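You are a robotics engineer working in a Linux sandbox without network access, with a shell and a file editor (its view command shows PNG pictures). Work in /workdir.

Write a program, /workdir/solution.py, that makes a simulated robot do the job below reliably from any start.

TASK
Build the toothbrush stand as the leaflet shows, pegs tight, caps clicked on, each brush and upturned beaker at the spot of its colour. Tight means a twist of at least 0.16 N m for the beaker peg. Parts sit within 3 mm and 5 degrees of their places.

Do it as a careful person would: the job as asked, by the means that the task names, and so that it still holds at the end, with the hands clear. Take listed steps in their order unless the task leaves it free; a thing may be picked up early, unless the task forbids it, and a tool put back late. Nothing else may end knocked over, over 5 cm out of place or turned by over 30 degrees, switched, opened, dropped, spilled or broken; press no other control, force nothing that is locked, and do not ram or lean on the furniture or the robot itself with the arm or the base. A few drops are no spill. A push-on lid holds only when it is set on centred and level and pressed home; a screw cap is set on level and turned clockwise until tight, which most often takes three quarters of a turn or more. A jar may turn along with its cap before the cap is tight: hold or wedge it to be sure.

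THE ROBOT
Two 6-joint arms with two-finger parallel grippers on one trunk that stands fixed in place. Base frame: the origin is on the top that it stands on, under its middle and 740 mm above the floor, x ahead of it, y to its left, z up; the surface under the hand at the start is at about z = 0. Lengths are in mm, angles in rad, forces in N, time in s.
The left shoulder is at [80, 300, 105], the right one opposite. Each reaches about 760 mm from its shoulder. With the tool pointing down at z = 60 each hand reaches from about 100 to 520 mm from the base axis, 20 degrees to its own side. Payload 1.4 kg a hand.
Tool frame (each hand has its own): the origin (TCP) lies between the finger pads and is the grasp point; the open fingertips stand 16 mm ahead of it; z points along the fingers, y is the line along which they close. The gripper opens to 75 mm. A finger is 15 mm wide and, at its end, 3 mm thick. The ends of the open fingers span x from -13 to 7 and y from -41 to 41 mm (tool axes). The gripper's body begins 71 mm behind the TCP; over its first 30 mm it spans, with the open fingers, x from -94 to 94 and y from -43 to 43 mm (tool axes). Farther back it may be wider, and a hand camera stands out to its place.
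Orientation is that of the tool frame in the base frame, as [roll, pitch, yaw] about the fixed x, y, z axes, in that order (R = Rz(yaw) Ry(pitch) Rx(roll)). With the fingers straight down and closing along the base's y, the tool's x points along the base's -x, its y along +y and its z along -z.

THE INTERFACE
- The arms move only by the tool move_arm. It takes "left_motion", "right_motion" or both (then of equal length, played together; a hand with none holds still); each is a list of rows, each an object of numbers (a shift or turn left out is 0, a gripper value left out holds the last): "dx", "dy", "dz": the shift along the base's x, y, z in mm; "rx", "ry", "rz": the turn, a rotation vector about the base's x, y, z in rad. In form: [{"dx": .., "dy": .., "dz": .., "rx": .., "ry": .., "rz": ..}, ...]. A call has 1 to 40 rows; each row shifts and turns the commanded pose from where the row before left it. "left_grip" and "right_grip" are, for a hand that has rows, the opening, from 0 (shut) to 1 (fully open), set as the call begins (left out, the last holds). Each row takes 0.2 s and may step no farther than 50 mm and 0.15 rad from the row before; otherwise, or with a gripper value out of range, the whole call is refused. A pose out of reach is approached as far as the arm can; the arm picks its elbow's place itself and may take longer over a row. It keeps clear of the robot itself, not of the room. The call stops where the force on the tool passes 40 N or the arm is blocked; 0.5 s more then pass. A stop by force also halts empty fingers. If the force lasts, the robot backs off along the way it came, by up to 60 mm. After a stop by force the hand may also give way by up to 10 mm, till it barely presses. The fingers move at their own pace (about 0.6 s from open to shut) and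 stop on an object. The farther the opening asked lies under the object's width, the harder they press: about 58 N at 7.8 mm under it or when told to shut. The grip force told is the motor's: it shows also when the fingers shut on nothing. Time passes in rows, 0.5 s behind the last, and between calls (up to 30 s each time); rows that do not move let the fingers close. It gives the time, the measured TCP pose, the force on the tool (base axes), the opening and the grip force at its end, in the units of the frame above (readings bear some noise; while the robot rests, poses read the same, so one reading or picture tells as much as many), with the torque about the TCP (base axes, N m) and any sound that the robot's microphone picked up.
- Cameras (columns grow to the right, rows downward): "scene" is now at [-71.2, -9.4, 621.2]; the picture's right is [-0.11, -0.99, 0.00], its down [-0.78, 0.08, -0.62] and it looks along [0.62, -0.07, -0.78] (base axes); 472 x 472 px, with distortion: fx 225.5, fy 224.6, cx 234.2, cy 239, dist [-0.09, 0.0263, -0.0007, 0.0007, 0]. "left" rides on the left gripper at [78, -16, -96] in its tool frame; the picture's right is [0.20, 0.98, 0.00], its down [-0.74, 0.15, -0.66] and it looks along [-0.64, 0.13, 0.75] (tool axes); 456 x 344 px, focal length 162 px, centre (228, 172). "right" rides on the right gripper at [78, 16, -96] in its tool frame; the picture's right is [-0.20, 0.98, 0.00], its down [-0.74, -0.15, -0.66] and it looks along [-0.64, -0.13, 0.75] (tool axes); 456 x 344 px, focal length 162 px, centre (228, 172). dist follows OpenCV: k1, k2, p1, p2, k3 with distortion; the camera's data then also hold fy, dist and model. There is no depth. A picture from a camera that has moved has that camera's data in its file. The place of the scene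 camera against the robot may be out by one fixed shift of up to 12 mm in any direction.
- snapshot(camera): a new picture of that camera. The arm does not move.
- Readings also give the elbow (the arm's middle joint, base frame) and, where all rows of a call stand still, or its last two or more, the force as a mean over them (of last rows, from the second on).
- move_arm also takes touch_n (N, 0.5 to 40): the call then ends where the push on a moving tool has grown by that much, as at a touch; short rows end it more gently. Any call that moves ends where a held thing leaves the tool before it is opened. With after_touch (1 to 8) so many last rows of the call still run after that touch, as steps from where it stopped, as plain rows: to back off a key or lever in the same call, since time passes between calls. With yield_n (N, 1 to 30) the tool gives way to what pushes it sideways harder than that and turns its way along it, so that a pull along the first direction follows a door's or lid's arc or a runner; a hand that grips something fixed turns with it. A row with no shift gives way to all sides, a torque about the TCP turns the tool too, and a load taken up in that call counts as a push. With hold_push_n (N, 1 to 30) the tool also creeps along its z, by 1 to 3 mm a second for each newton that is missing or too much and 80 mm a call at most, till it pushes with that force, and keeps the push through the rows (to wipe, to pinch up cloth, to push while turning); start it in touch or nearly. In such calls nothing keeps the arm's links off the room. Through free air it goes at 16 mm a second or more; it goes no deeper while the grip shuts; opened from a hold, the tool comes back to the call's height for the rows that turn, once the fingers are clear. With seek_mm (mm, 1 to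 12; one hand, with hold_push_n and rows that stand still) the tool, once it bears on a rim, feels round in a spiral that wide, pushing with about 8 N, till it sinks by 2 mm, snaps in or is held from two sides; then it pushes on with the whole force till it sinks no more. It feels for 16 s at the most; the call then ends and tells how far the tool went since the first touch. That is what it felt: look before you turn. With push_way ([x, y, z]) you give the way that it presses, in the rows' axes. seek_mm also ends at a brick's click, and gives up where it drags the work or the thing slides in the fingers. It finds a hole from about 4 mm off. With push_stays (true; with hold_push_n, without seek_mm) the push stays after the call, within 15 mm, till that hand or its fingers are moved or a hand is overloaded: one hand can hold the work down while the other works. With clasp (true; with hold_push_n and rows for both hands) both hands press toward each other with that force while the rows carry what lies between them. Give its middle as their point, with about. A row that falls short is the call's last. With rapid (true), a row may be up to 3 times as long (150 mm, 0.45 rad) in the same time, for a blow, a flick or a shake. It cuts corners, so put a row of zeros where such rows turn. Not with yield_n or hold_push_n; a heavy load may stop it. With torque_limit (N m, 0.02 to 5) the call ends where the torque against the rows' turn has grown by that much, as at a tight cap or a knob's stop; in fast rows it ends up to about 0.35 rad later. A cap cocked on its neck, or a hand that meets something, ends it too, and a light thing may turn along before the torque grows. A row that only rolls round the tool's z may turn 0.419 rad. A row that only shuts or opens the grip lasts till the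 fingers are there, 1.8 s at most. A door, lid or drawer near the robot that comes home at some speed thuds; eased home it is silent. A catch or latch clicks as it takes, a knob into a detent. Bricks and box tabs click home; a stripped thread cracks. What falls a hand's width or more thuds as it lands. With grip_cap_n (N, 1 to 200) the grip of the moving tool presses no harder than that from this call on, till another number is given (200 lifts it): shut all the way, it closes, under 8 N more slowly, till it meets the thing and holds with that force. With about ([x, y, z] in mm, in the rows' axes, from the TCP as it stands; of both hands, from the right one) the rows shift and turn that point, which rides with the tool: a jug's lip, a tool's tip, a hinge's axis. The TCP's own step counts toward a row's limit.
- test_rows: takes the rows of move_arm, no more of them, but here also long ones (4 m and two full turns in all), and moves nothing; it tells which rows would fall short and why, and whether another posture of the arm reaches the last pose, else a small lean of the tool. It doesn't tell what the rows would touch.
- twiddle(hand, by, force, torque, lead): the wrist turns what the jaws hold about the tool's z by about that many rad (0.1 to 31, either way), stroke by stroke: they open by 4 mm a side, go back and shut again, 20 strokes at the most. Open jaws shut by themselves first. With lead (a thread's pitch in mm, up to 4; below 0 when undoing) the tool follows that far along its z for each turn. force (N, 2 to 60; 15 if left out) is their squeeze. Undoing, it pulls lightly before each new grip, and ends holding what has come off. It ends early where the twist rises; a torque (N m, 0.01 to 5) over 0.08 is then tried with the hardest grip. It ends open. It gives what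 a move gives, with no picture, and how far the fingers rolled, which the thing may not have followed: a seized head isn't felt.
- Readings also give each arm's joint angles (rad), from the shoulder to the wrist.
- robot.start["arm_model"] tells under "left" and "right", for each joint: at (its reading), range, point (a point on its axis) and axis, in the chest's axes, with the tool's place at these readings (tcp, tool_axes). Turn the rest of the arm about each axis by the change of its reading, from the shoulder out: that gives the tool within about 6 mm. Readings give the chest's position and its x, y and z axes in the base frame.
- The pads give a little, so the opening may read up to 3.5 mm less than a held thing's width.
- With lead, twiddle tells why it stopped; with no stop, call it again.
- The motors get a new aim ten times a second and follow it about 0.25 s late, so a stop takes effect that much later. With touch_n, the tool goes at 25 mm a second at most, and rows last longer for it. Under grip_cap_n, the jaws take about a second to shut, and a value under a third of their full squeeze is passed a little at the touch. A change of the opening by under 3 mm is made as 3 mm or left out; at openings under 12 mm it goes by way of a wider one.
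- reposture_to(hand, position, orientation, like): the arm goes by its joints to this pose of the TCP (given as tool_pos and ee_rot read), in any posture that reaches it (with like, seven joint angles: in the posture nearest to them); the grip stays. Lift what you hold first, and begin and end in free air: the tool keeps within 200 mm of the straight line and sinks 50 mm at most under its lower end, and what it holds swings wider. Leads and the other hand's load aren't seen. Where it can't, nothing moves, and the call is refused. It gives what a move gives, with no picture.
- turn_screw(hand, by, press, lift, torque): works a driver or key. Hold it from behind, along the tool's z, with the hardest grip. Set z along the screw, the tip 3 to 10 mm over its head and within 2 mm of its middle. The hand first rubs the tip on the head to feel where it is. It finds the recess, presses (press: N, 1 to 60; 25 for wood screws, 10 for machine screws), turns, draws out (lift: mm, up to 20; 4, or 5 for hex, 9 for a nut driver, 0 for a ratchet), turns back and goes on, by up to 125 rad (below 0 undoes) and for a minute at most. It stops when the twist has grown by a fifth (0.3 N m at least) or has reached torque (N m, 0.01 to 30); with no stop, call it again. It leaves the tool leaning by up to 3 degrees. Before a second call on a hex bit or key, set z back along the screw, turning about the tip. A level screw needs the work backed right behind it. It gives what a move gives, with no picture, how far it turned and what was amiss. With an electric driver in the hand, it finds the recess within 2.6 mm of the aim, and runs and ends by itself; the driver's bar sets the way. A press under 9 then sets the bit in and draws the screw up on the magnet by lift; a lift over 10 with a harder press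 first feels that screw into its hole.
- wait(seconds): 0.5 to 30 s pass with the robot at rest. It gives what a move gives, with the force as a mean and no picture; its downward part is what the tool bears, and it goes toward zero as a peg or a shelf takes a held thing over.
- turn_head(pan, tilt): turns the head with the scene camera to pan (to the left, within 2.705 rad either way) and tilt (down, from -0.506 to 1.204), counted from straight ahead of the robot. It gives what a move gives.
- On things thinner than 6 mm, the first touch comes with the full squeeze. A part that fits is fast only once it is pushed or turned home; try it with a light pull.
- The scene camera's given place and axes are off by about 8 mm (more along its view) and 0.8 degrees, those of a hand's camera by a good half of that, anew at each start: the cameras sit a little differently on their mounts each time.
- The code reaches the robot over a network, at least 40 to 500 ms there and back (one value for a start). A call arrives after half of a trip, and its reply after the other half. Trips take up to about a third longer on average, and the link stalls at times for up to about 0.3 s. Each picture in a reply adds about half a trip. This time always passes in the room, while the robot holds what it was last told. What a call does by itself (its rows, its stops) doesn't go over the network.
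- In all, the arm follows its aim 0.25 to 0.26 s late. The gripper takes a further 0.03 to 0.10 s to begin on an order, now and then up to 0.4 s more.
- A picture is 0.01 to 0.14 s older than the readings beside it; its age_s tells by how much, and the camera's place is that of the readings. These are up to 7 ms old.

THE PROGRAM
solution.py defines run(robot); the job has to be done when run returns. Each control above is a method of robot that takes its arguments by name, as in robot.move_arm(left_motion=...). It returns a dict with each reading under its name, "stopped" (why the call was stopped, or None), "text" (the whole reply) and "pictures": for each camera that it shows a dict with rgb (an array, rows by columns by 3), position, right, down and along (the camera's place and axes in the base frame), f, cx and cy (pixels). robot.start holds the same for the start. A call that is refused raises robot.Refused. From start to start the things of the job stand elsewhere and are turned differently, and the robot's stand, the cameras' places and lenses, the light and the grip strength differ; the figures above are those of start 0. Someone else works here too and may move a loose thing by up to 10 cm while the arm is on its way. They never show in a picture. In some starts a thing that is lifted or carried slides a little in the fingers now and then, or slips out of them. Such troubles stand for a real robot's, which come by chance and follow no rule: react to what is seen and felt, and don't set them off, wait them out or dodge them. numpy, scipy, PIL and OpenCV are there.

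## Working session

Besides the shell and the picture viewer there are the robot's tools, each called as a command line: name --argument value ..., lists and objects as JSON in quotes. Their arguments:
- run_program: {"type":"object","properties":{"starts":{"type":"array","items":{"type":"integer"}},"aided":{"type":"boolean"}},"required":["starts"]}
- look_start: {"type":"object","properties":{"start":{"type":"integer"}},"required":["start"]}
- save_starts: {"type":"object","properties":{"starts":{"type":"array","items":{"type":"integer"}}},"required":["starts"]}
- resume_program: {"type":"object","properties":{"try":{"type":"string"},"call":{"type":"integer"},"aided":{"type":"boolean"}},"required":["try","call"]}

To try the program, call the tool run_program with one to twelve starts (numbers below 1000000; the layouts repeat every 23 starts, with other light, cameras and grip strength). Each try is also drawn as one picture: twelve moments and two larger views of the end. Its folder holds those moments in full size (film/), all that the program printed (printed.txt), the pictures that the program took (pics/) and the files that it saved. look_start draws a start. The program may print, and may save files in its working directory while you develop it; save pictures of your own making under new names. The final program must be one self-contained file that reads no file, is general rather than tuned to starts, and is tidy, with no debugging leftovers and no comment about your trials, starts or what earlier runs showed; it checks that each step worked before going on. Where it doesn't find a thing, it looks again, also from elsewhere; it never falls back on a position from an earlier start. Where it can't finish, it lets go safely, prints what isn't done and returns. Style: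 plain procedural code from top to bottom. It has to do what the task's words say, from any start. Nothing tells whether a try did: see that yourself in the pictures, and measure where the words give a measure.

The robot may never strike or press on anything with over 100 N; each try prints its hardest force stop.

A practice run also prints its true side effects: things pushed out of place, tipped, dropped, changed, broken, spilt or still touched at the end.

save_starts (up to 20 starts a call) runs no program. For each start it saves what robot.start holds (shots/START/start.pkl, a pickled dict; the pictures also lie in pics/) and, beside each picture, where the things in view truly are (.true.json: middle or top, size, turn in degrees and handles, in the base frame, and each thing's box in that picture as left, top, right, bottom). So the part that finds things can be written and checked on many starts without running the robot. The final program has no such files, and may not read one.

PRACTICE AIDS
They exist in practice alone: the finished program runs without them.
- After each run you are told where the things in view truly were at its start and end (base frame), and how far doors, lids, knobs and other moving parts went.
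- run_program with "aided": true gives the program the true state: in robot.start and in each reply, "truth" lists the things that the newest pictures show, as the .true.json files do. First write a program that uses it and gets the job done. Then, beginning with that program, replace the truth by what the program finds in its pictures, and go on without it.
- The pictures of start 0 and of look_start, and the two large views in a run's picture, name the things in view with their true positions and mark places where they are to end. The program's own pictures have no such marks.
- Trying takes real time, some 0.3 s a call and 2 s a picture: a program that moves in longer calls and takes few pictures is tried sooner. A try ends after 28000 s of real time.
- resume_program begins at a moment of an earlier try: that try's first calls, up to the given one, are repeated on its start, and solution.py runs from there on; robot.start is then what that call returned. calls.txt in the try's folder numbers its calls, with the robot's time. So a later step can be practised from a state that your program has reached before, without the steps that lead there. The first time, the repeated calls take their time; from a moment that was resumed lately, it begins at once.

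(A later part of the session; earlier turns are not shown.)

```bash
cd /workdir; OMP_NUM_THREADS=1 python dev/t32.py runs/029_start{38,40,46,50,59,60,62,66} | cut -c1-220; cat dev/ed.py dev/build.py
```

```text
38 pink right tilt 52 c n=3 tip   0.1  -1.3 z  0.1 lean    2   -3 yaw   -4 F [ 1. -1.  2.] -> mid   0.3  -1.3 lean 17 yaw   70 
38 red right tilt 68 co n=6 tip   0.6  -1.8 z  0.4 lean  -18    4 yaw   -6 F [3. 1. 5.] -> mid  -1.6  -0.8 lean 34 yaw  -30 LEAN
38 dark right tilt 45 c n=3 tip  -0.2  -0.6 z  0.9 lean    3   -4 yaw    2 F [0. 0. 2.] -> mid  -0.4  -0.6 lean 10 yaw  -70 
38 yellow right tilt 60 n=2 tip  -0.1   0.3 z  0.4 lean  -13    1 yaw  -12 F [5. 1. 7.] -> mid   0.5   2.1 lean  6 yaw  130 
38 dark right tilt 68 c n=6 tip   3.5   0.2 z -4.5 lean  -23   -4 yaw   -3 F [-0. -1.  1.] -> mid   2.3   0.4 lean 37 yaw -160 LEAN
38 dark right tilt 45 c n=4 tip   0.2   0.3 z  0.2 lean   -2   -7 yaw   -2 F [ 1. -2.  4.] -> mid   4.0  -0.3 lean 36 yaw   60 LEAN
40 yellow right tilt 52 n=1 tip   0.1   0.3 z -1.2 lean    4    2 yaw   -8 F [ 0. -1.  3.] -> mid   0.1  -2.0 lean 27 yaw  -20 LEAN
40 dark right tilt 45 c n=5 tip  -0.4  -0.8 z -0.5 lean    6   -9 yaw   -0 F [1. 0. 4.] -> mid  -2.0  -1.4 lean  4 yaw   10 
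40 red right tilt 68 co n=6 tip  -0.9  -2.3 z -1.5 lean   26    5 yaw    1 F [ 0. -0.  2.] -> mid  -0.9  -1.2 lean  8 yaw   -0 
40 pink right tilt 68 c n=1 tip   0.1  -1.9 z -1.8 lean    1   -2 yaw   -6 F [-0.  1.  3.] -> mid  -0.9  -2.0 lean  7 yaw  -30 
46 yellow right tilt 45 n=1 tip  -0.8  -0.8 z -1.4 lean   11    5 yaw    3 F [ 1. -1.  2.] -> mid  -0.3  -1.5 lean  7 yaw  -10 
46 dark right tilt 52 c n=4 tip  -0.1  -0.3 z -1.9 lean   10   -2 yaw   -6 F [ 1. -1.  4.] -> mid   1.8   0.3 lean  1 yaw  -40 
46 pink right tilt 52 c n=4 tip   0.1  -0.7 z -1.7 lean    4    3 yaw   -3 F [ 1. -0.  2.] -> mid   1.8   0.4 lean  8 yaw  -70 
46 red right tilt 52 co n=3 tip  -0.3  -1.3 z -0.9 lean   13   15 yaw    2 F [ 0. -0.  2.] -> mid   0.1  -1.3 lean  7 yaw  -50 
46 yellow right tilt 60 n=4 tip  -0.7  -0.8 z -1.4 lean   13    6 yaw   -6 F [ 1. -1.  1.] -> mid   2.4  -1.5 lean 32 yaw  -30 LEAN
46 yellow left tilt 52  n=2 tip   0.4   0.2 z -1.9 lean    1    2 yaw   -2 F [-2. -0.  4.] -> mid   0.6  -0.4 lean  3 yaw  -60 
50 yellow right tilt 60 n=2 tip  -0.8  -0.2 z -0.7 lean   11   -3 yaw    5 F [1. 1. 3.] -> mid   1.6  -2.2 lean 29 yaw  -60 LEAN
50 yellow right tilt 30 n=2 tip   1.0  -0.9 z -0.9 lean   -6    3 yaw    5 F [ 1. -0.  5.] -> mid   1.2  -0.6 lean 13 yaw  -20 
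50 dark right tilt 52 c n=4 tip   0.8  -1.0 z -1.7 lean    6    2 yaw   -0 F [ 0. -1.  2.] -> mid   1.9  -1.3 lean  2 yaw  -60 
50 pink right tilt 52 c n=1 tip  -1.0  -0.3 z -1.5 lean    8    5 yaw    3 F [2. 0. 2.] -> mid  -0.4  -1.2 lean  4 yaw  -60 
50 red right tilt 68 co n=4 tip   0.2  -0.3 z -1.3 lean   20    4 yaw    4 F [ 0. -0.  2.] -> mid   1.6  -0.8 lean  4 yaw  -50 
59 yellow right tilt 60 n=2 tip  -1.0  -1.0 z -1.5 lean   -4   -3 yaw   -4 F [ 0. -1.  3.] -> mid  -1.3  -1.7 lean  2 yaw -140 
59 dark right tilt 52 c n=3 tip   0.2  -0.4 z -0.9 lean    1   -1 yaw    5 F [-0. -0.  4.] -> mid   0.1   0.9 lean  1 yaw  -50 
59 pink right tilt 52 c n=2 tip   0.0  -1.7 z -1.3 lean   -1    0 yaw    2 F [-0. -1.  3.] -> mid  -0.0  -1.3 lean 12 yaw  -50 
59 red right tilt 52 co n=3 tip  -0.8  -0.5 z -1.5 lean    2   -5 yaw    4 F [0. 1. 3.] -> mid  -1.0  -0.8 lean  2 yaw  -40 
59 dark right tilt 60 c n=1 tip   0.2   0.4 z -1.1 lean   -3   -3 yaw   -8 F [ 0. -1.  3.] -> mid  -2.4  -1.7 lean 46 yaw   20 LEAN
59 dark right tilt 52 c n=3 tip   0.1  -1.7 z -0.5 lean    2   -2 yaw    1 F [-0. -0.  2.] -> mid  -0.1  -1.8 lean  3 yaw  -10 
60 yellow right tilt 60 n=4 tip  -0.5   0.0 z -1.6 lean    4   -4 yaw    1 F [ 0. -1.  3.] -> mid  -0.5  -0.8 lean  3 yaw  410 
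60 yellow right tilt 30 n=2 tip  -0.4  -0.4 z -1.5 lean    3    0 yaw   -2 F [ 1. -0.  3.] -> mid  -0.2  -0.5 lean  7 yaw  -30 
60 dark right tilt 52 c n=4 tip   0.6  -1.3 z -1.6 lean    9   -9 yaw   -2 F [ 0. -1.  3.] -> mid   0.4  -1.3 lean  3 yaw  -40 
60 red right tilt 68 co n=1 tip  -0.6   0.1 z -1.4 lean   12   -4 yaw    1 F [1. 0. 3.] -> mid  -0.5  -0.2 lean  4 yaw  -20 
60 pink right tilt 52 c n=1 tip  -0.7  -1.5 z -0.0 lean   17   -0 yaw   -5 F [1. 0. 2.] -> mid  -1.0  -2.0 lean  4 yaw  -20 
62 yellow right tilt 60 n=2 tip   0.3  -0.2 z -1.4 lean   -6    0 yaw   -0 F [ 0. -1.  2.] -> mid   0.9  -0.0 lean  6 yaw  370 
62 yellow right tilt 30 n=1 tip  -0.3  -0.9 z -0.8 lean   -4   -0 yaw   -3 F [-0.  1.  5.] -> mid  -0.6  -0.9 lean  8 yaw  -50 
62 pink right tilt 52 c n=2 tip  -0.7  -0.0 z -1.1 lean    9    3 yaw   -0 F [ 0. -1.  3.] -> mid  -0.2   0.3 lean  4 yaw  -40 
62 dark right tilt 52 c n=2 tip  -0.0  -1.3 z  0.4 lean    5    0 yaw   -9 F [0. 0. 2.] -> mid  -0.2  -1.4 lean  3 yaw  -70 
62 red right tilt 52 co n=2 tip   0.8  -0.4 z -0.7 lean    6   -1 yaw   -0 F [1. 1. 2.] -> mid   2.0  -0.4 lean  5 yaw  -30 
62 yellow right tilt 60 n=2 tip   0.0  -1.3 z -2.5 lean   -2    5 yaw   -1 F [ 0. -0.  2.] -> mid   1.6  -0.6 lean 12 yaw  -30 
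62 red left tilt 60 cos n=3 tip   0.5  -0.5 z -0.5 lean   -3   -5 yaw  -14 F [-2. -1.  2.] -> mid   0.3  -0.6 lean  8 yaw  -50 
62 yellow left tilt 68  n=3 tip  -0.5  -0.7 z -2.1 lean    4    0 yaw   -3 F [-2.  0.  2.] -> mid  -0.7  -0.4 lean  0 yaw -140 
66 yellow right tilt 60 n=4 tip   0.1  -0.2 z -1.1 lean   -6   -3 yaw    1 F [0. 0. 4.] -> mid   1.8  -8.4 lean 29 yaw  520 LEAN
66 yellow right tilt 30 n=2 tip   0.0  -1.0 z -1.7 lean   -1    3 yaw    5 F [2. 0. 4.] -> mid  -2.6  -2.3 lean 35 yaw  -30 LEAN
66 yellow right tilt 45 n=1 tip  -0.2  -0.4 z -2.2 lean    6   12 yaw   -6 F [ 1. -0.  3.] -> mid   0.8  -2.0 lean 32 yaw  -20 LEAN
66 dark right tilt 52 c n=3 tip  -0.3  -0.3 z -0.9 lean    4   -5 yaw   -2 F [-1.  1.  3.] -> mid  -1.2  -2.1 lean 31 yaw  -10 LEAN
66 dark right tilt 30 c n=2 tip  -0.5  -0.2 z -0.2 lean   -0   -7 yaw   -0 F [1. 0. 5.] -> mid  -0.7   0.9 lean  5 yaw  -20 
66 pink right tilt 52 c n=2 tip  -0.5   0.2 z  0.7 lean    1    0 yaw    1 F [ 1. -0.  2.] -> mid  -2.5  -2.4 lean 44 yaw  -30 LEAN
66 pink right tilt 60 c n=1 tip   1.1  -1.2 z -1.7 lean   -3    8 yaw   12 F [-0. -0.  2.] -> mid   1.2  -0.1 lean  2 yaw  -60 
66 red right tilt 68 co n=3 tip  -0.6  -0.7 z -1.9 lean    9   10 yaw    3 F [ 1. -0.  2.] -> mid  -2.2  -1.4 lean 27 yaw  -40 LEAN
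66 red left tilt 60 cos n=6 tip   8.0   0.2 z -0.3 lean   -5    9 yaw -219 F [ 1. -0.  2.] -> mid   2.0  -1.8 lean  1 yaw  -90 
66 yellow right tilt 68 n=1 tip   0.0  -1.1 z -1.7 lean   -2    9 yaw   -4 F [ 1. -0.  2.] -> mid  -0.0  -0.5 lean  6 yaw  -60 
def sub(f,a,b):
    f='/workdir/src/'+f.removesuffix('.py')+'.py' if '/' not in f else f
    s=open(f).read(); assert s.count(a)==1,(f,s.count(a),a); open(f,'w').write(s.replace(a,b))
"""build.py final | build.py [resume=path] [exp=file] [report] [limit=N]"""
import sys,glob,re
src=''.join(open(f).read() for f in sorted(glob.glob('/workdir/src/*.py')))
A=dict((a.split('=')+[1])[:2] for a in sys.argv[1:])
if 'final' in A:
    src=''.join(l for l in src.splitlines(True) if not l.rstrip().endswith('# dev'));src=re.sub(r'\n{4,}','\n\n\n',src)
else:
    src+=open('/workdir/dev/tail.py').read()+'\nRESUME=%r\nREPORT=%r\nKEEP=%r\nLIMIT=%s\nSETBACKS=%s\n'%(A.get('resume') and '/workdir/'+A['resume'],'report' in A,'nokeep' not in A,A.get('limit',999),A.get('setbacks',3))
    if 'exp' in A: src+=open('/workdir/dev/'+A['exp']).read()
compile(src,'solution.py','exec');open('/workdir/solution.py','w').write(src)
```

```bash
cd /workdir/dev; sed -n 1,60p st.py; cat h.py | head -40; cat t30.py
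```

```text
"""st.py run n1 n2 ...: replays saved studies and draws the overlay after each"""
from h import *
S=load()
def restore(f):
    import __main__
    st,(cam,pic),first=pickle.load(open(f,'rb'))
    S.world.__dict__.update(st);S.world.covariance=S.world.covariance.astype(float)
    if np.ndim(pic['rgb'])<3: pic['rgb']=cv2.imdecode(pic['rgb'],1)
    for t in S.world.things:
        t.kind=S.KINDS[t.name];t.solids,t.points=t.kind.solids,t.kind.points
    for t in S.world.fixed:
        for x in t.solids: x.faint=False
    cov=S.world.covariance.copy();err=[a.errors.copy() for a in S.world.arms]
    v=S.view_of(cam,pic);S.world.covariance=cov
    for a,e in zip(S.world.arms,err): a.errors=e
    return v,first
if __name__=='__main__':
    A=dict(a.split('=') for a in sys.argv[2:] if '=' in a);ims=[]
    sc=int(A.get('sc',2));x0,y0,x1,y1=map(int,A.get('crop','60,0,400,240').split(','))
    for n in [a for a in sys.argv[2:] if '=' not in a]:
        v,first=restore('/workdir/runs/%s/st_%04d.pkl'%(sys.argv[1],int(n)))
        if 'pre' not in A: S.study(v,first)
        im=overlay(S,v,sc) if 'raw' not in A else cv2.resize(v.rgb.astype(np.uint8),None,fx=sc,fy=sc,interpolation=cv2.INTER_CUBIC)
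        im=im[y0*sc:y1*sc,x0*sc:x1*sc].copy();cv2.putText(im,n,(4,14),0,.5,(255,255,255));ims.append(im)
    c=int(A.get('cols',2));ims+=[ims[0]*0]*(-len(ims)%c)
    cv2.imwrite('/workdir/v/st.png',np.vstack([np.hstack(ims[i:i+c]) for i in range(0,len(ims),c)])[...,::-1])
import sys,glob,pickle,json,time,numpy as np,cv2
sys.path.insert(0,'/workdir/dev')
from mont import mont,snaps
np.set_printoptions(precision=2,suppress=True,linewidth=200)
def source(): return ''.join(open(f).read() for f in sorted(glob.glob('/workdir/src/*.py')))
def load():
    import types
    m=types.ModuleType('sol');open('/tmp/sol_cat.py','w').write(source());exec(compile(source(),'/tmp/sol_cat.py','exec'),m.__dict__);return m
def overlay(m,view,sc=2,balls=False,crop=None):
    im=cv2.resize(view.rgb.astype(np.uint8),None,fx=sc,fy=sc,interpolation=cv2.INTER_CUBIC);s=m.stage(view)
    for t,p in s.things:
        if t.paint is None or t.name in('mast','pedestal'): continue
        e=m.visible_edges(view,s,t,p)
        if not len(e.pixels): continue
        off,f=m.match_edges(view,t.paint,e,1.5)
        for uv,o,k in zip(e.pixels,off,f): cv2.circle(im,tuple(map(int,np.round((uv+.5)*sc-.5))),1 if sc>2 else 0,(0,255,0) if k and abs(o)<.8 else (255,0,0),-1)
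    if balls:
        for c,r in zip(s.centres,s.radii):
            if c[2]>30: cv2.circle(im,tuple(map(int,(m.pixels_of(view,c)+.5)*sc)),int(r/np.linalg.norm(c)*view.focal[0]*sc*np.linalg.norm(c)/c[2]),(255,255,0),1)
    return im[:int(crop*sc)] if crop else im
"""t30.py run: per picture, a free fit of each standing brush: offset of its head (foot axes)"""
from st import *
import re
run=sys.argv[1];log=open('/workdir/runs/%s/log.txt'%run).read().split('\n')
i0=next(i for i,l in enumerate(log) if l.startswith('placed brush'))
last={}
for l in log[i0:]:
    m=re.match(r'#(\d+)',l)
    if not m:
        if l.startswith(('move','Setb','placed brush','    peck','    centre','    watch','    reach')): print(l[:100])
        continue
    f='/workdir/runs/%s/st_%04d.pkl'%(run,int(m[1]))
    try: v,first=restore(f)
    except FileNotFoundError: continue
    W=S.world;foot=W.things[0]
    for t in W.things:
        if t.name in('foot','bridge','dish') : S.track(t,v)
    o=''
    for t in S.named('brush'):
        if t.pose is None or t.holder or t.support is not foot: o+=' '*24;continue
        S.loosen(t,S.doubt_of(t.pose,1,.2,.03,.05,(0,0,10)))
        if S.track(t,v):
            P=np.linalg.inv(foot.pose)@t.pose;h=S.carry(P,[0,0,150]);h[0]-=min(S.BRUSH_X,key=lambda x:abs(x-h[0]))
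            o+=' %s %5.1f %5.1f y%5.2f |'%(t.paint[:3],h[0],h[1],S.untwist(P)[5])
        else: o+=' %s%18s |'%(t.paint[:3],'-')
    print('      ',m[1],v.arm.side[0],o)
```

```bash
cd /workdir/dev; cat > t35.py <<'E'
"""yaw of untouched brushes in the rack, free fit per picture"""
from st import *
out=[]
for run in sys.argv[1:]:
  for f in sorted(glob.glob('/workdir/runs/%s/st_*.pkl'%run)):
    W=pickle.load(open(f,'rb'))
    if W[1][0]=='scene': continue
    v,first=restore(f);rack=S.named('rack')[0]
    if rack.pose is None: continue
    for t in S.named('brush'):
        if t.pose is None or t.handled: continue
        pose,slopes=S.expected(t,v);d=np.linalg.norm(S.carry(pose,[0,0,108]))
        if d>260: continue
        root=S.with_spin(S.root_of(slopes@S.world.covariance@slopes.T+np.diag([.5,.5,.5,.005,.005,0])**2+S.vagueness(t,pose)),0.3)
        s=S.fit(v,S.stage(v),t,pose,root)
        if not S.convincing(s): continue
        e=s.edges;mark=(np.abs(e.points[:,0]+.22)<2.9)&(e.points[:,1]<-5.5)&(e.points[:,2]>97)&(e.points[:,2]<119)&s.found
        if mark.sum()<8: continue
        P=np.linalg.inv(rack.pose)@S.eye_of(v)[0]@s.best;yaw=(S.untwist(P)[5]+np.pi/2)%np.pi-np.pi/2
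        eye=np.linalg.inv(s.best)[:3,3]
        out.append((int(run[-2:]),v.arm.sign,['red','yellow','pink','dark'].index(t.paint),d,np.arctan2(eye[0],-eye[1]),np.arctan2(eye[2]-108,np.hypot(*eye[:2])),mark.sum(),yaw))
np.save('/workdir/v/t35_%s.npy'%sys.argv[1],out)
E
(OMP_NUM_THREADS=1 python t35.py 029_start{38,40,46,50} & OMP_NUM_THREADS=1 python t35.py 029_start{59,60,62,66}; wait); python - <<'E'
import numpy as np,glob
D=np.concatenate([np.load(f) for f in glob.glob('/workdir/v/t35_*.npy')]);print(len(D))
def show(name,m): 
    if m.sum(): print(name,m.sum(),'%.3f %.3f'%(np.median(D[m,7]),1.48*np.median(np.abs(D[m,7]-np.median(D[m,7])))))
for r in np.unique(D[:,0]): show('run %d'%r,D[:,0]==r)
for r in (-1,1): show('arm %d'%r,D[:,1]==r)
for r in range(4): show('paint %d'%r,D[:,2]==r)
for a,b in ((0,130),(130,160),(160,200),(200,260)): show('d %d'%a,(D[:,3]>a)&(D[:,3]<b))
for a in np.arange(-1.2,1.2,.3): show('az %.1f'%a,(D[:,4]>a)&(D[:,4]<a+.3))
for a in np.arange(-.6,1.5,.3): show('el %.1f'%a,(D[:,5]>a)&(D[:,5]<a+.3))
E
```

```text
Traceback (most recent call last):
  File "/workdir/dev/t35.py", line 15, in <module>
    s=S.fit(v,S.stage(v),t,pose,root)
  File "/tmp/sol_cat.py", line 706, in fit
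    guess = rough_fit(view, scenery, thing, pose, root)
  File "/tmp/sol_cat.py", line 677, in rough_fit
    edges = visible_edges(view, scenery, thing, pose @ twist(root @ mean))
                                                             ~~~~~^~~~~~
ValueError: matmul: Input operand 1 has a mismatch in its core dimension 0, with gufunc signature (n?,k),(k,m?)->(n?,m?) (size 6 is different from 7)
Traceback (most recent call last):
  File "/workdir/dev/t35.py", line 15, in <module>
    s=S.fit(v,S.stage(v),t,pose,root)
  File "/tmp/sol_cat.py", line 706, in fit
    guess = rough_fit(view, scenery, thing, pose, root)
  File "/tmp/sol_cat.py", line 677, in rough_fit
    edges = visible_edges(view, scenery, thing, pose @ twist(root @ mean))
                                                             ~~~~~^~~~~~
ValueError: matmul: Input operand 1 has a mismatch in its core dimension 0, with gufunc signature (n?,k),(k,m?)->(n?,m?) (size 6 is different from 7)
Traceback (most recent call last):
  File "<stdin>", line 2, in <module>
ValueError: need at least one array to concatenate
```

```bash
cd /workdir/dev; python - <<'E'
s=open('t35.py').read()
s=s.replace("S.with_spin(S.root_of(slopes@S.world.covariance@slopes.T+np.diag([.5,.5,.5,.005,.005,0])**2+S.vagueness(t,pose)),0.3)","S.root_of(slopes@S.world.covariance@slopes.T+np.diag([.5,.5,.5,.005,.005,0.3])**2+S.vagueness(t,pose))")
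open('t35.py','w').write(s)
E
cat > t36.py <<'E'
import numpy as np,glob
D=np.concatenate([np.load(f) for f in glob.glob('/workdir/v/t35_*.npy')]);print(len(D))
def show(name,m): 
    if m.sum(): print(name,m.sum(),'%.3f %.3f'%(np.median(D[m,7]),1.48*np.median(np.abs(D[m,7]-np.median(D[m,7])))))
for r in np.unique(D[:,0]): show('run %d'%r,D[:,0]==r)
for r in (-1,1): show('arm %d'%r,D[:,1]==r)
for r in range(4): show('paint %d'%r,D[:,2]==r)
for a,b in ((0,130),(130,160),(160,200),(200,260)): show('d %d'%a,(D[:,3]>a)&(D[:,3]<b))
for a in np.arange(-1.2,1.2,.3): show('az %.1f'%a,(D[:,4]>a)&(D[:,4]<a+.3))
for a in np.arange(-.6,1.5,.3): show('el %.1f'%a,(D[:,5]>a)&(D[:,5]<a+.3))
E
(OMP_NUM_THREADS=1 python t35.py 029_start{38,40,46,50} & OMP_NUM_THREADS=1 python t35.py 029_start{59,60,62,66}; wait); python t36.py
```

```text
310
run 38 7 -0.051 0.077
run 40 30 -0.007 0.042
run 46 46 0.001 0.056
run 50 61 -0.018 0.050
run 59 45 -0.014 0.046
run 60 40 0.055 0.164
run 62 44 -0.008 0.036
run 66 37 0.003 0.045
arm -1 8 -0.047 0.075
arm 1 302 -0.003 0.047
paint 0 99 -0.009 0.029
paint 1 41 0.009 0.148
paint 2 104 0.002 0.101
paint 3 66 0.000 0.030
d 0 2 -0.009 0.036
d 130 87 -0.002 0.034
d 160 113 -0.007 0.055
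d 200 108 -0.004 0.048
az -1.2 18 0.009 0.066
az -0.9 16 -0.018 0.021
az -0.6 45 -0.000 0.026
az -0.3 65 0.019 0.025
az 0.0 56 0.003 0.018
az 0.3 42 -0.061 0.034
az 0.6 38 -0.056 0.056
az 0.9 15 -0.123 0.025
el -0.3 36 -0.036 0.074
el 0.0 127 -0.007 0.055
el 0.3 69 -0.001 0.033
el 0.6 57 0.011 0.038
el 0.9 21 -0.007 0.010
```

```bash
cd /workdir/dev; python - <<'E'
import numpy as np,glob
D=np.concatenate([np.load(f) for f in glob.glob('/workdir/v/t35_*.npy')])
for p in range(4):
    print('paint',p,end=': ')
    for a in np.arange(-1.2,1.2,.3):
        m=(D[:,2]==p)&(D[:,4]>a)&(D[:,4]<a+.3)
        print('%5.2f(%2d)'%(np.median(D[m,7]) if m.sum() else np.nan,m.sum()),end=' ')
    print()
E
grep -n "^placed brush" -B3 /workdir/runs/029_start59/log.txt | cut -c1-170 | head -24
```

```text
paint 0: -0.03( 3) -0.02( 9)  0.00(15) -0.02(16)  0.00(32) -0.03( 7) -0.07(11) -0.08( 6) 
paint 1:  0.21( 2)   nan( 0) -0.26( 9)  0.02(12) -0.03( 1) -0.06( 7)  0.01( 6)   nan( 0) 
paint 2:  0.02(12)  0.02( 4)  0.02( 9)  0.02(19)  0.23(10) -0.07(24) -0.10( 8) -0.14( 9) 
paint 3: -0.03( 1) -0.03( 3) -0.01(12)  0.02(18)  0.00(13)  0.01( 4) -0.02(13)   nan( 0) 
367-#429    shifted bridge [-1.91  2.66 -0.15 -0.01  0.    0.02]
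368-  look left foot8/1 post10/0 post9/0 brus9/0 brid9/1 dish10/1 beak9/2 beak10/1 cap6/0
369-#430  look right foot9/2 leaf9/2 post9/1 post10/0 brus9/2 brid7/1 dish9/2 beak8/2 beak7/1 cap7/1 cap7/0
370:placed brush yellow [-1.7  1.3 -0.5] 0.002 yaw -0.14 q 0.94 t=1042
--
414-  look left foot9/1 leaf9/1 post9/0 brus9/1 brus10/1 brid9/1 dish9/0 beak9/1 beak9/0 cap10/0
415-#468    shifted foot [-1.31 -2.57 -1.3  -0.01  0.01  0.01]
416-  look right foot8/1 rack9/3 post9/0 post10/0 brus9/1 brus9/0 brus9/2 brus9/2 brid9/1 dish9/1 beak7/0 beak10/1 cap8/1 cap8/0
417:placed brush dark [ 0.9 -0.1 -0.2] 0.001 yaw -0.05 q 0.91 t=1117
--
451-#502    shifted brush [ 1.78  0.4  -0.13  0.03  0.03 -0.01]
452-  look left foot9/1 hold8/0 post8/0 brus8/0 brus7/1 brus8/2 brid9/0 dish9/1 beak9/0 beak7/0 cap10/0
453-#503  look right foot9/1 leaf9/1 rack9/1 post9/0 post10/0 brus10/1 brus9/1 brus9/2 brus9/1 brid9/1 dish9/2 beak9/1 beak9/1 cap8/0 cap7/0
454:placed brush pink [-1.3  0.  -0.2] 0.012 yaw -0.05 q 0.93 t=1189
--
493-          seen [ 0.2  0.8 -0. ] [-0.8 -0.5 -1.5  5.3  1.6  3.5] [0. 1. 3.] t=1256
494-#540  look left foot9/1 hold9/0 post10/0 brus8/0 brus8/1 brus8/0 brus9/0 brid8/0 dish9/1 beak9/1 beak9/0 cap9/0
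495-#541  look right foot9/1 rack9/1 hold9/1 post10/0 post9/0 brus9/0 brus8/1 brus9/0 brus9/0 brid9/0 dish10/1 beak10/1 beak10/1 cap7/1 cap7/0
496:placed brush red [-0.8  1.  -0.2] 0.002 yaw -0.04 q 0.91 t=1263
--
500-#549  look right foot7/2 rack9/2 post10/0 post9/0 brus9/0 brus9/0 brus9/1 brus9/1 brid9/1 dish9/1 beak9/0 beak9/0 cap9/1
501-placed beaker green [ 0.1 -1.5  0.5] 0.009 yaw 0.49 q 0.93 t=1290
502-placed beaker orange [0.6 0.8 0.8] 0.006 yaw 0.00 q 0.97 t=1290
503:placed brush red [-0.8  1.1 -0.3] 0.006 yaw -0.03 q 0.93 t=1290
```

```bash
cd /workdir/dev; cat > t37.py <<'E'
"""crops of the brush marks in given studies"""
from st import *
ims=[]
for a in sys.argv[1:]:
    run,n=a.split(':');v,first=restore('/workdir/runs/029_start%s/st_%04d.pkl'%(run,int(n)));S.study(v,first)
    for t in S.named('brush'):
        if t.pose is None: continue
        pose,_=S.expected(t,v);c=S.carry(pose,[0,0,128])
        if np.linalg.norm(c)>300 or c[2]<20: continue
        u,w=S.pixels_of(v,c).round().astype(int)
        if not(20<u<436 and 40<w<260): continue
        im=cv2.resize(v.rgb[max(w-45,0):w+35,u-14:u+14].astype(np.uint8),None,fx=5,fy=5,interpolation=cv2.INTER_CUBIC)
        im=np.pad(im,((0,400-len(im)),(0,2),(0,0)));eye=np.linalg.inv(pose)[:3,3]
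        cv2.putText(im,'%s az%.1f'%(n,np.arctan2(eye[0],-eye[1])),(2,14),0,.45,(255,255,255));ims.append(im)
ims+=[ims[0]*0]*(-len(ims)%9)
cv2.imwrite('/workdir/v/st.png',np.vstack([np.hstack(ims[i:i+9]) for i in range(0,len(ims),9)])[...,::-1])
E
OMP_NUM_THREADS=1 python t37.py 59:429 59:430 59:540 59:541 59:503 59:549
```

```text
    shifted bridge [-1.91  2.66 -0.15 -0.01  0.    0.02]
  look left foot8/1 post10/0 post9/0 brus8/0 brid9/1 dish10/1 beak9/2 beak10/1 cap6/0
  look right foot9/2 leaf9/2 post9/1 post10/0 brus9/2 brid7/1 dish9/2 beak8/2 beak7/1 cap7/1 cap7/0
  look left foot9/1 hold9/0 post10/0 brus7/0 brus8/1 brus8/0 brus9/0 brid8/0 dish9/1 beak9/1 beak9/0 cap9/0
  look right foot9/1 rack9/1 hold9/1 post10/0 post9/0 brus9/0 brus8/1 brus9/0 brus9/0 brid9/0 dish10/1 beak10/1 beak10/1 cap7/1 cap7/0
  look right foot9/1 leaf9/1 rack9/1 post9/0 post10/0 brus10/1 brus8/1 brus9/2 brus8/1 brid9/1 dish9/2 beak9/1 beak9/1 cap9/0 cap7/0
  look right foot7/2 rack9/2 post10/0 post9/0 brus9/1 brus9/0 brus9/1 brus9/1 brid9/1 dish9/1 beak9/0 beak9/0 cap9/1
```

View /workdir/v/st.png

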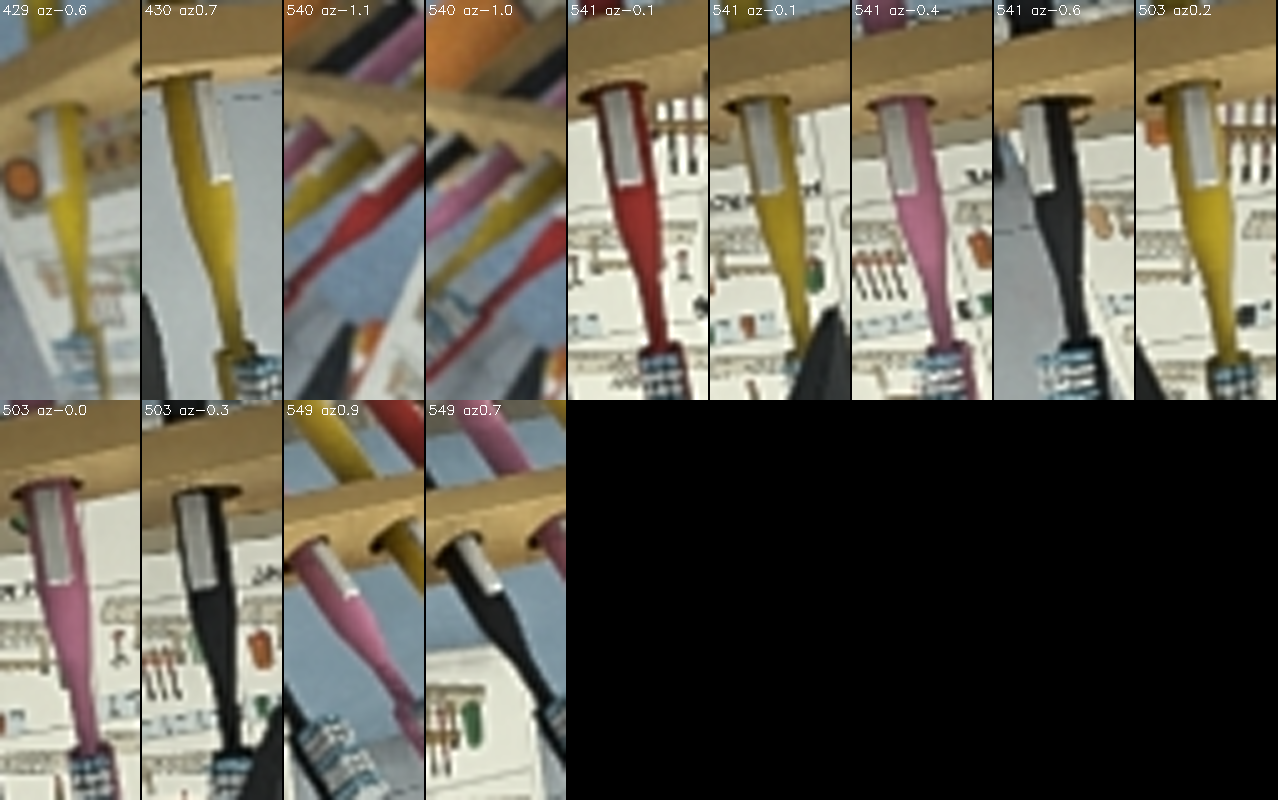

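```bash
cd /workdir; python - <<'E'
import sys;sys.path.insert(0,'dev')
from ed import sub
sub('h_move','''    if reply["stopped"]:
        arm.command = tool
''','''    if fell_short(reply):
        arm.command = tool
''')
sub('h_move','''def note(arm, reply):''','''def fell_short(reply):
    return bool(reply["stopped"]) or "out of reach" in reply["text"]


def note(arm, reply):''')
sub('h_move','''    """Makes the commanded pose a known one again, after a call that shifted it by itself."""
    arm.command = chain(arm.shoulder, np.clip(arm.joints + arm.lag.mean(0), LOWEST, HIGHEST))[6]
    try:
        note(arm, world.robot.reposture_to(hand=arm.side, position=arm.command[:3, 3].tolist(),
                                           orientation=Rotation.from_matrix(arm.command[:3, :3]).as_euler("xyz").tolist()))
    except world.robot.Refused:
        note(arm, world.robot.wait(seconds=0.5))
''','''    """Commands the arm outright to stay where it is, so that the pose that the rows start from is known again."""
    command = chain(arm.shoulder, np.clip(arm.joints + arm.lag.mean(0), LOWEST, HIGHEST))[6]
    try:
        reply = world.robot.reposture_to(hand=arm.side, position=command[:3, 3].tolist(), like=arm.reply[arm.side + "_joint angles"],
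                                         orientation=Rotation.from_matrix(command[:3, :3]).as_euler("xyz").tolist())
        arm.command = command
    except world.robot.Refused:
        print("    reposture refused")  # dev
        reply = world.robot.wait(seconds=0.5)
    note(arm, reply)
''')
sub('h_move','''    rows = []
    for pose in chain(arm.shoulder, np.clip(aims, LOWEST - 0.058, HIGHEST + 0.058))[6]:
        last = rows[-1][1] if rows else arm.command
        step = np.r_[pose[:3, 3] - last[:3, 3], untwist(pose @ inv(last))[3:]]
        count = 1 + int(max(norm(step[:3]) / 49, norm(step[3:]) / 0.148))
        for k in range(1, count + 1):
            reached = pose_of(twist(step * k / count)[:3, :3] @ last[:3, :3], last[:3, 3] + step[:3] * k / count)
            rows.append((dict(zip(("dx", "dy", "dz", "rx", "ry", "rz"), (step / count).tolist())), reached))
''','''    rows, last = [], arm.command
    for pose in chain(arm.shoulder, np.clip(aims, LOWEST - 0.058, HIGHEST + 0.058))[6]:
        way, turning = pose[:3, 3] - last[:3, 3], untwist(pose @ inv(last))[3:]
        count = 1 + int(max(norm(way) / 49, norm(turning) / 0.148))
        step = np.r_[(way / count).round(1), (turning / count).round(4)]
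        for _ in range(count):
            last = pose_of(twist(step)[:3, :3] @ last[:3, :3], last[:3, 3] + step[:3])
            rows.append((dict(zip(("dx", "dy", "dz", "rx", "ry", "rz"), step.tolist())), last))
''')
sub('h_move','''        if reply["stopped"] or "out of reach" in reply["text"]:
            return False''','''        if fell_short(reply):
            return False''')
sub('k_steps','''    planned = thing.pose @ move.grasp
    go(arm''','''    planned = thing.pose @ move.grasp
    take_command(arm)
    go(arm''')
sub('e_vision','''    """The covariance of what one picture cannot tell: how far off a thing is, and how it leans toward the camera."""''',
'''    """The covariance of what one picture cannot tell.

    That is how far off a thing is, how it leans toward the camera and, the more if seen from the side, how it is turned.
    """''')
sub('e_vision','''    root = np.c_[np.r_[ray, 0, 0, 0], np.r_[np.cross(middle, across), across]] * thing.vague
''','''    root = with_spin(np.c_[np.r_[ray, 0, 0, 0], np.r_[np.cross(middle, across), across]], 0.7 + 4 * abs(across[Y])) * thing.vague
''')
sub('f_find','''        return with_spin(adjoint(inv(thing.pose)) * [4, 0.3, 4, 0.02, 0.12, 0.02], 0.2 * (thing.name == "brush"))
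''','''        root = with_spin(adjoint(inv(thing.pose)) * [4, 0.3, 4, 0.02, 0.12, 0.02], 0.2 * (thing.name == "brush"))
        return root * (0.3 if thing.engaged else 1)
''')
sub('j_grasp','''        costs[k[0][some], k[1][some]] += np.where(room.min(0) > 0.5, (2 / (np.maximum(room, 0) + 1)).sum(0), np.inf)
''','''        risk = (2 / (np.maximum(room, 0) + 1)).sum(0) + 0.5 * joint.deep * np.maximum(9 - room.min(0), 0)
        costs[k[0][some], k[1][some]] += np.where(room.min(0) > 0.5, risk, np.inf)
''')
sub('b_parts','pivot=(0, 0.8, 10)','pivot=(0, 1.2, 10)')
sub('k_steps','''    for _ in range(6):
        swoop''','''    for _ in range(8):
        swoop''')
sub('k_steps','norm(miss()) < 1.2 and','norm(miss()) < 1 and')
sub('k_steps','limits = (2.1, 0.16) if','limits = (2.1, 0.11) if')
E
cd dev; cat > t38.py <<'E'
from h import *
S=load();src=source()
def table(margin):
    import types
    m=types.ModuleType('s');exec(src.replace('cuts[:, 2]) - 2)','cuts[:, 2]) - %d)'%margin),m.__dict__)
    return {n:m.grasps_of(k) for n,k in m.KINDS.items() if k.holds}
A,B=table(2),table(7)
for n in A: print(n,(A[n].cost<np.inf).sum(),(B[n].cost<np.inf).sum())
for G in (A,B):
    g=G['brush']
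    for i in range(24,36): print('%3.0f'%np.degrees(g.tilt[i]),''.join('#' if c<np.inf else '.' for c in g.cost[i]))
for n in ('peg','beaker','post'):
    d=np.flatnonzero(((A[n].cost<np.inf)!=(B[n].cost<np.inf)).any(1));print(n,d//48,np.degrees(A[n].tilt[d]))
E
python t38.py
```

```text
dish 392 392
post 2120 2120
bridge 342 342
cap 1152 1152
peg 2412 2364
beaker 912 888
brush 1454 1428
  0 .................###....
  7 ........................
 15 ........................
 22 ......#.................
 30 ......#...........#.....
 38 ......#...........#.....
 45 .....###..........#.....
 52 ..#########.......#.....
 60 ##############.##.#.##.#
 68 ########################
 75 ########################
 82 ########################
  0 .................###....
  7 ........................
 15 ........................
 22 ......#.................
 30 ......#...........#.....
 38 ......#...........#.....
 45 .....###..........#.....
 52 ....#####.........#.....
 60 .###########......#.....
 68 ########################
 75 ########################
 82 ########################
peg [2 2 2 2] [-112.5 -105.    67.5   75. ]
beaker [0] [-120.]
post [] []
```

```bash
cd /workdir/dev; cat > t39.py <<'E'
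"""brush grasps: azimuth, tilt, margin of the points that stick out, gap, yaw afterwards"""
from st import *
import re,os
for run in sys.argv[1:]:
  log=open('/workdir/runs/%s/log.txt'%run).read().split('\n');F=lambda n:'/workdir/runs/%s/st_%04d.pkl'%(run,n)
  for i,l in enumerate(log):
    if l.startswith('move brush'):
        j=next((k for k in range(i+1,len(log)) if log[k].startswith('move')),len(log));L=log[i:j]
        g=[k for k,x in enumerate(L) if x.startswith('    gap')]
        if not g: continue
        n=next((int(re.match(r'#(\d+)',x)[1]) for x in L[g[0]:] if re.match(r'#(\d+)',x) and os.path.exists(F(int(re.match(r'#(\d+)',x)[1])))),None)
        if n is None: continue
        restore(F(n));arm=next((a for a in S.world.arms if a.held),None)
        if not arm: continue
        mv=arm.move;P=S.carry(arm.held.pose,arm.held.points);cuts=np.array(S.FINGER_CUTS)[::-1]
        out=np.abs(P[:,1])>7.25;m=(np.interp(P[:,2],cuts[:,0],cuts[:,2])-P[:,0])[out]
        pl=[x for x in L if x.startswith('placed brush')]
        print(run[-2:],l[11:30].ljust(20),'hold',mv.key[1]//48,'az',(mv.key[2]-6)*15,'margin %.1f'%(m.min() if len(m) else 99),L[g[0]].split()[1],pl[0].split('yaw')[1][:6] if pl else '')
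E
OMP_NUM_THREADS=1 python t39.py 029_start{38,40,46,50,59,60,62,66}
```

```text
38 pink right tilt 52   hold 0 az -15 margin 18.3 10.8  0.07 
38 red right tilt 68 c  hold 0 az -15 margin 28.3 10.6  -0.03
38 dark left tilt 60 c  hold 0 az 90 margin 3.1 12.5 
38 dark right tilt 45   hold 0 az -15 margin 10.9 10.8  -0.07
38 yellow left tilt 60  hold 0 az 90 margin 3.7 12.2 
38 yellow right tilt 6  hold 0 az -15 margin 23.7 10.8  0.13 
38 dark right tilt 52   hold 0 az -60 margin 1.8 12.7 
38 dark right tilt 68   hold 0 az -45 margin 17.0 10.8  -0.16
38 dark right tilt 45   hold 1 az -30 margin 4.3 10.8  0.06 
40 yellow right tilt 5  hold 0 az 180 margin 99.0 11.0  -0.02
40 dark right tilt 45   hold 0 az 180 margin 99.0 11.0  0.01 
40 red right tilt 68 c  hold 0 az 195 margin 5.4 11.0  -0.00
40 pink right tilt 68   hold 0 az 195 margin 7.5 10.8  -0.03
46 yellow right tilt 4  hold 0 az 180 margin 99.0 11.0  -0.01
46 dark right tilt 52   hold 0 az 180 margin 99.0 11.0  -0.04
46 pink right tilt 52   hold 0 az 180 margin 99.0 11.0  -0.07
46 red right tilt 52 c  hold 0 az 180 margin 99.0 10.6  -0.05
46 yellow right tilt 6  hold 0 az 180 margin 99.0 11.0  -0.03
46 yellow left tilt 52  hold 0 az 180 margin 99.0 11.0  -0.06
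50 yellow right tilt 6  hold 0 az 225 margin 2.6 12.2  -0.06
50 yellow right tilt 3  hold 0 az 180 margin 99.0 11.2  -0.02
50 dark right tilt 52   hold 0 az 180 margin 99.0 11.2  -0.06
50 pink right tilt 52   hold 0 az 180 margin 99.0 10.9  -0.06
50 red right tilt 68 c  hold 0 az 180 margin 99.0 10.9  -0.05
59 yellow right tilt 6  hold 0 az 225 margin 8.5 10.8  -0.14
59 dark right tilt 52   hold 0 az 180 margin 99.0 11.0  -0.05
59 pink right tilt 52   hold 0 az 180 margin 99.0 11.0  -0.05
59 red right tilt 52 c  hold 0 az 180 margin 99.0 11.0  -0.04
59 dark right tilt 60   hold 0 az 255 margin 2.7 10.8  0.02 
59 dark right tilt 52   hold 0 az 180 margin 99.0 11.0  -0.01
60 yellow right tilt 6  hold 0 az 210 margin 1.9 10.7  0.41 
60 yellow right tilt 3  hold 0 az 180 margin 99.0 10.9  -0.03
60 dark right tilt 52   hold 0 az 180 margin 99.0 10.9  -0.04
60 red right tilt 68 c  hold 0 az 195 margin 7.7 10.5  -0.02
60 pink right tilt 52   hold 0 az 180 margin 99.0 11.1  -0.02
62 yellow right tilt 6  hold 0 az 210 margin 1.1 11.0  0.37 
62 yellow right tilt 3  hold 0 az 180 margin 99.0 11.0  -0.05
62 pink right tilt 52   hold 0 az 180 margin 99.0 11.0  -0.04
62 dark right tilt 52   hold 0 az 180 margin 99.0 11.0  -0.07
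62 red right tilt 52 c  hold 0 az 180 margin 99.0 11.0  -0.03
62 yellow right tilt 6  hold 0 az 180 margin 99.0 10.6  -0.03
62 red left tilt 52 co  hold 0 az 60 margin 2.9 13.7 
62 red left tilt 60 co  hold 0 az 135 margin 2.0 11.0  -0.05
62 yellow left tilt 68  hold 0 az 165 margin 5.8 10.6  -0.14
66 yellow right tilt 6  hold 0 az 210 margin 1.7 10.9  0.52 
66 yellow right tilt 3  hold 0 az 180 margin 99.0 10.9  -0.03
66 yellow right tilt 4  hold 0 az 180 margin 99.0 10.9  -0.02
66 dark right tilt 52   hold 0 az 180 margin 99.0 10.9  -0.01
66 dark right tilt 30   hold 0 az 180 margin 99.0 10.9  -0.02
66 pink right tilt 52   hold 0 az 180 margin 99.0 11.2  -0.03
66 pink right tilt 60   hold 0 az 180 margin 99.0 10.9  -0.06
66 red right tilt 68 c  hold 0 az 180 margin 99.0 10.5  -0.04
66 red left tilt 52 co  hold 0 az 60 margin 3.6 13.6 
66 red left tilt 60 co  hold 0 az 105 margin 1.5 12.2  -0.09
66 yellow right tilt 6  hold 0 az 195 margin 4.9 10.5  -0.06
```

```bash
cd /workdir; python - <<'E'
import sys;sys.path.insert(0,'dev')
from ed import sub
sub('j_grasp','cuts[:, 2]) - 2)','cuts[:, 2]) - 7)')
s=open('src/j_grasp.py').read();i=s.index('def choose(tasks)')
s=s[:i]+'''def best_move(tasks):
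    """The best next move for any of some things with their places, or None.

    A brush that needs a stopover goes first, while holes are still free.
    """
    moves = [plan(thing, place, 0) for thing, place in tasks]
    awkward = [task for task, move in zip(tasks, moves) if not move and (task[0].name == "brush" or not any(moves))]
    for count in (60, 150, 300):
        for thing, place in awkward:
            move = plan(thing, place, count)
            if move:
                return move
        if any(moves):
            return min(filter(None, moves), key=lambda move: move.cost)
    return None


def choose(tasks):
    """A part that is already on the foot goes on first. Then come the inner brushes, so that none goes between two others."""
    begun = [(thing, place) for thing, place in tasks if thing.support is named("foot")[0]]
    inner = [(thing, place) for thing, place in tasks if thing.name == "brush" and abs(place[X, 3]) < 30]
    move = best_move(begun) or best_move(inner) or best_move(tasks)
    if not move:
        look_closely(tasks[0][0])
        raise Setback("no way to take the %s to its place" % tasks[0][0].name)
    return move
'''
open('src/j_grasp.py','w').write(s)
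sub('/workdir/dev/t8.py',"o+=' %s%.0f:%.0f'%(a.side[0],np.degrees(mv.tilt),mv.cost)","o+=' %s%.0f:%.0f'%(a.side[0],np.degrees(mv.tilt),mv.cost)+(t.paint[0]+'%d'%(((mv.key[2]-18+12)%24-12)*15) if t.name=='brush' else '')")
E
cd dev; (OMP_NUM_THREADS=1 python t8.py 0,1,2,3,4,5,6,8,9,10,11 1 brush > ../v/a.txt & OMP_NUM_THREADS=1 python t8.py 12,13,14,15,16,17,18,19,20,21,22 1 brush > ../v/b.txt; wait); cat ../v/a.txt ../v/b.txt | sed 's/| dish.*| brus//'
```

```text
0 4s   r68:9y15 r68:10p0 r68:14d0 r52:12r0
1 3s   r68:9y15 r68:10p0 r52:14d0 r52:12r0
2 4s   r68:9y15 r68:10p0 r68:14d0 r52:12r0
3 4s   r68:9y45 r68:10p0 r52:14d0 r52:12r0
4 5s   r68:9y15 r68:10p0 r68:14d0 r52:12r0
5 4s   r68:9y30 r68:10p0 r68:14r0 r52:12d0
6 3s   r68:9y30 r68:10p0 r52:14d0 r52:12r0
8 4s   r68:9y15 r68:10p0 r68:14d0 r52:12r0
9 8s   r60:10p165 r68:15r165 r52:19d-180 l-15:17y60 r68:11y165
12 4s   r68:9y30 r68:10p0 r68:14d0 r52:12r0
13 3s   r68:9y30 r68:10p0 r52:14d0 r52:12r0
14 4s   r68:9y15 r68:10p0 r68:14d0 r52:12r0
15 9s   r60:10p165 r68:15r165 r52:19d-180 l-15:17y60 r60:11y165
16 4s   r68:9y15 r68:10p0 r68:14r0 r52:12d0
17 4s   r52:10y0 r68:14p15 r68:18r15 r45:17d0
18 4s   r68:9y30 r68:10p0 r52:14d0 r52:12r0Traceback (most recent call last):
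  File "/workdir/dev/t8.py", line 16, in <module>
    mv=m.choose(T);a=mv.arm;t=mv.thing;o+=' %s%.0f:%.0f'%(a.side[0],np.degrees(mv.tilt),mv.cost)+(t.paint[0]+'%d'%(((mv.key[2]-18+12)%24-12)*15) if t.name=='brush' else '')
  File "/tmp/sol_cat.py", line 1550, in choose
    look_closely(tasks[0][0])
    ~~~~~~~~~~~~^^^^^^^^^^^^^
  File "/tmp/sol_cat.py", line 1307, in look_closely
    if look_from(options) and convincing(thing.sighting):
       ~~~~~~~~~^^^^^^^^^
  File "/tmp/sol_cat.py", line 1292, in look_from
    go(arm, joints)
    ~~^^^^^^^^^^^^^
  File "/tmp/sol_cat.py", line 1115, in go
    drive(arm, goal, gap)
    ~~~~~^^^^^^^^^^^^^^^^
  File "/tmp/sol_cat.py", line 1100, in drive
    if not glide(arm, np.concatenate(legs), gap):
           ~~~~~^^^^^^^^^^^^^^^^^^^^^^^^^^^^^^^^
  File "/tmp/sol_cat.py", line 1083, in glide
    done = send(arm, aims + aims[-1:] * 2, gap, **options)
  File "/tmp/sol_cat.py", line 1063, in send
    reply = world.robot.move_arm(**options)
            ^^^^^^^^^^^^^^^^^^^^
AttributeError: 'types.SimpleNamespace' object has no attribute 'move_arm'
Traceback (most recent call last):
  File "/workdir/dev/t8.py", line 16, in <module>
    mv=m.choose(T);a=mv.arm;t=mv.thing;o+=' %s%.0f:%.0f'%(a.side[0],np.degrees(mv.tilt),mv.cost)+(t.paint[0]+'%d'%(((mv.key[2]-18+12)%24-12)*15) if t.name=='brush' else '')
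  File "/tmp/sol_cat.py", line 1550, in choose
    look_closely(tasks[0][0])
    ~~~~~~~~~~~~^^^^^^^^^^^^^
  File "/tmp/sol_cat.py", line 1307, in look_closely
    if look_from(options) and convincing(thing.sighting):
       ~~~~~~~~~^^^^^^^^^
  File "/tmp/sol_cat.py", line 1292, in look_from
    go(arm, joints)
    ~~^^^^^^^^^^^^^
  File "/tmp/sol_cat.py", line 1115, in go
    drive(arm, goal, gap)
    ~~~~~^^^^^^^^^^^^^^^^
  File "/tmp/sol_cat.py", line 1100, in drive
    if not glide(arm, np.concatenate(legs), gap):
           ~~~~~^^^^^^^^^^^^^^^^^^^^^^^^^^^^^^^^
  File "/tmp/sol_cat.py", line 1083, in glide
    done = send(arm, aims + aims[-1:] * 2, gap, **options)
  File "/tmp/sol_cat.py", line 1063, in send
    reply = world.robot.move_arm(**options)
            ^^^^^^^^^^^^^^^^^^^^
AttributeError: 'types.SimpleNamespace' object has no attribute 'move_arm'
```

```bash
cd /workdir/dev; cat fake.py | head -40; cat t17.py
```

```text
from h import *
def truth_world(s):
    """a world filled from the true places"""
    m=load();st=pickle.load(open(f'/workdir/shots/{s}/start.pkl','rb'));m.set_up(m.Bag(start=st));W=m.world
    v=m.view_of('scene',st['pictures']['scene']);m.map_table(v);W.unseen=m.table_points()
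    for n in('foot','leaflet'): m.find(m.named(n)[0],v)
    T={}
    for s2 in (s,s+23,s+46):
      for f in glob.glob(f'/workdir/shots/{s2}/pics/*.true.json'):
        for t in json.load(open(f))['things']:
            if 'centre' in t and 'size' in t: T[(t['name'],tuple(t['centre']))]=t
    turned=s%23 in(9,15,22);f=m.named('foot')[0];p=f.pose[:2,3]
    c=min([(258,-60),(258,-110),(208,-110),(211,199)],key=lambda c:np.linalg.norm(p-c));f.pose=m.shift(*c)@m.turn(2,np.radians(-135 if turned else -90))
    m.named('holder')[0].pose=f.pose@m.shift(-275,120);m.named('rack')[0].pose=f.pose@m.shift(315,107)
    for t in W.things:
        nm=(t.paint.replace('dark','black')+' ' if t.name in('brush','beaker') else '')+{'brush':'toothbrush'}.get(t.name,t.name)
        k=next((k for k in T if k[0].endswith(nm)),None)
        if k is None or t.name in('foot','rack','holder'):
            if t.pose is None: print('missing',nm)
            continue
        x=T.pop(k);R=m.turn(2,np.radians(x['yaw']))
        if t.name=='peg':
            t.pose=m.shift(*x['centre'][:2])@R@m.turn(2,PEGYAW)@m.shift(-47.5)@t.kind.rests[0]
        else: t.pose=m.shift(*x['centre'][:2],x['foot_top_z'][0])@R
    for n,h in(('post','holder'),('brush','rack')):
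        P=[t.pose[:2,3] for t in m.named(n) if t.pose is not None]
        if len(P)==len(m.named(n)): m.named(h)[0].pose[:2,3]=np.mean(P,0)
    back=510
    W.fixed.append(m.Bag(name="wall",paint=None,holder=None,pose=f.pose,solids=[m.box(0,back+50,0,900,2000,100),m.box(0,back-80,0,220,2000,160)]))
    W.interest=f.pose[:3,3]
    for a in W.arms: m.choose_rest(a);a.joints=a.rest
    for a in W.arms: m.choose_rest(a);a.joints=a.rest
    return m,v
PEGYAW=np.pi
if __name__=='__main__':
    ims=[]
    for s in (0,3):
        m,v=truth_world(s);a=[t.pose.copy() for t in m.named('peg')]
        for t in m.named('peg'): t.pose=None
        for t in m.named('peg'): 
from fake import *
def setup(s,seed,upto):
  m,v=truth_world(s);W=m.world;foot=m.named('foot')[0];W.spots=np.eye(6);R=np.random.default_rng(seed*100+s)
  if seed:
    for a in W.arms: a.errors[:6]=R.normal(size=6)*[.008,.012,.02,.04,.015,.04]
  for step in m.places()[:upto]:
    for (n,p,pl),t in zip(step,m.named(step[0][0])): t.pose=foot.pose@pl;t.place=pl;t.handled=True
  W.steps=m.places()[upto:upto+1]
  return m,W,foot
def show(m,t,pose,joint):
    S=m.site(t,pose,joint,None);g=m.grasps_of(t.kind)
    for k in (0,1): print('   ',m.world.arms[k].side,' '.join('%d:%.1f(%d)'%(np.degrees(g.tilt[i]).round(),S.costs[k,i].min(),(S.costs[k,i]<99).sum()) for i in range(len(g.tilt)) if S.costs[k,i].min()<99))
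def why(m,a,J,gap,ign=None):
    c,r=m.robot_balls(a,J,m.hand_balls(a,gap));o=[]
    for ob in m.obstacles():
        if ob is ign: continue
        d=m.distances(c,ob)-r
        if ob is a.pedestal: d[:len(m.LINK_BALLS)]=99
        if d.min()<28: o.append('%s %d:%.0f'%(ob.name,d.argmin(),d.min()))
    return o
if __name__=='__main__':
  m,W,foot=setup(9,0,5)
  for t,pl in m.open_tasks():
    print(t.paint,t.pose[:3,3]);show(m,t,t.pose,t.joint);print('  place');show(m,t,foot.pose@pl,m.JOINTS[t.name])
  t=m.named('beaker')[0];a=W.arms[0];g=m.grasps_of(t.kind)
  for i in (26,28,30,32):
    for j in range(24):
        J=m.joints_for(a,t.pose@g.poses[i,j],-.03)
        if not np.isnan(J).any(): print(np.degrees(g.tilt[i]).round(),j,J,m.clearance(a,[J],63,ignoring=t),why(m,a,J,63,t))
```

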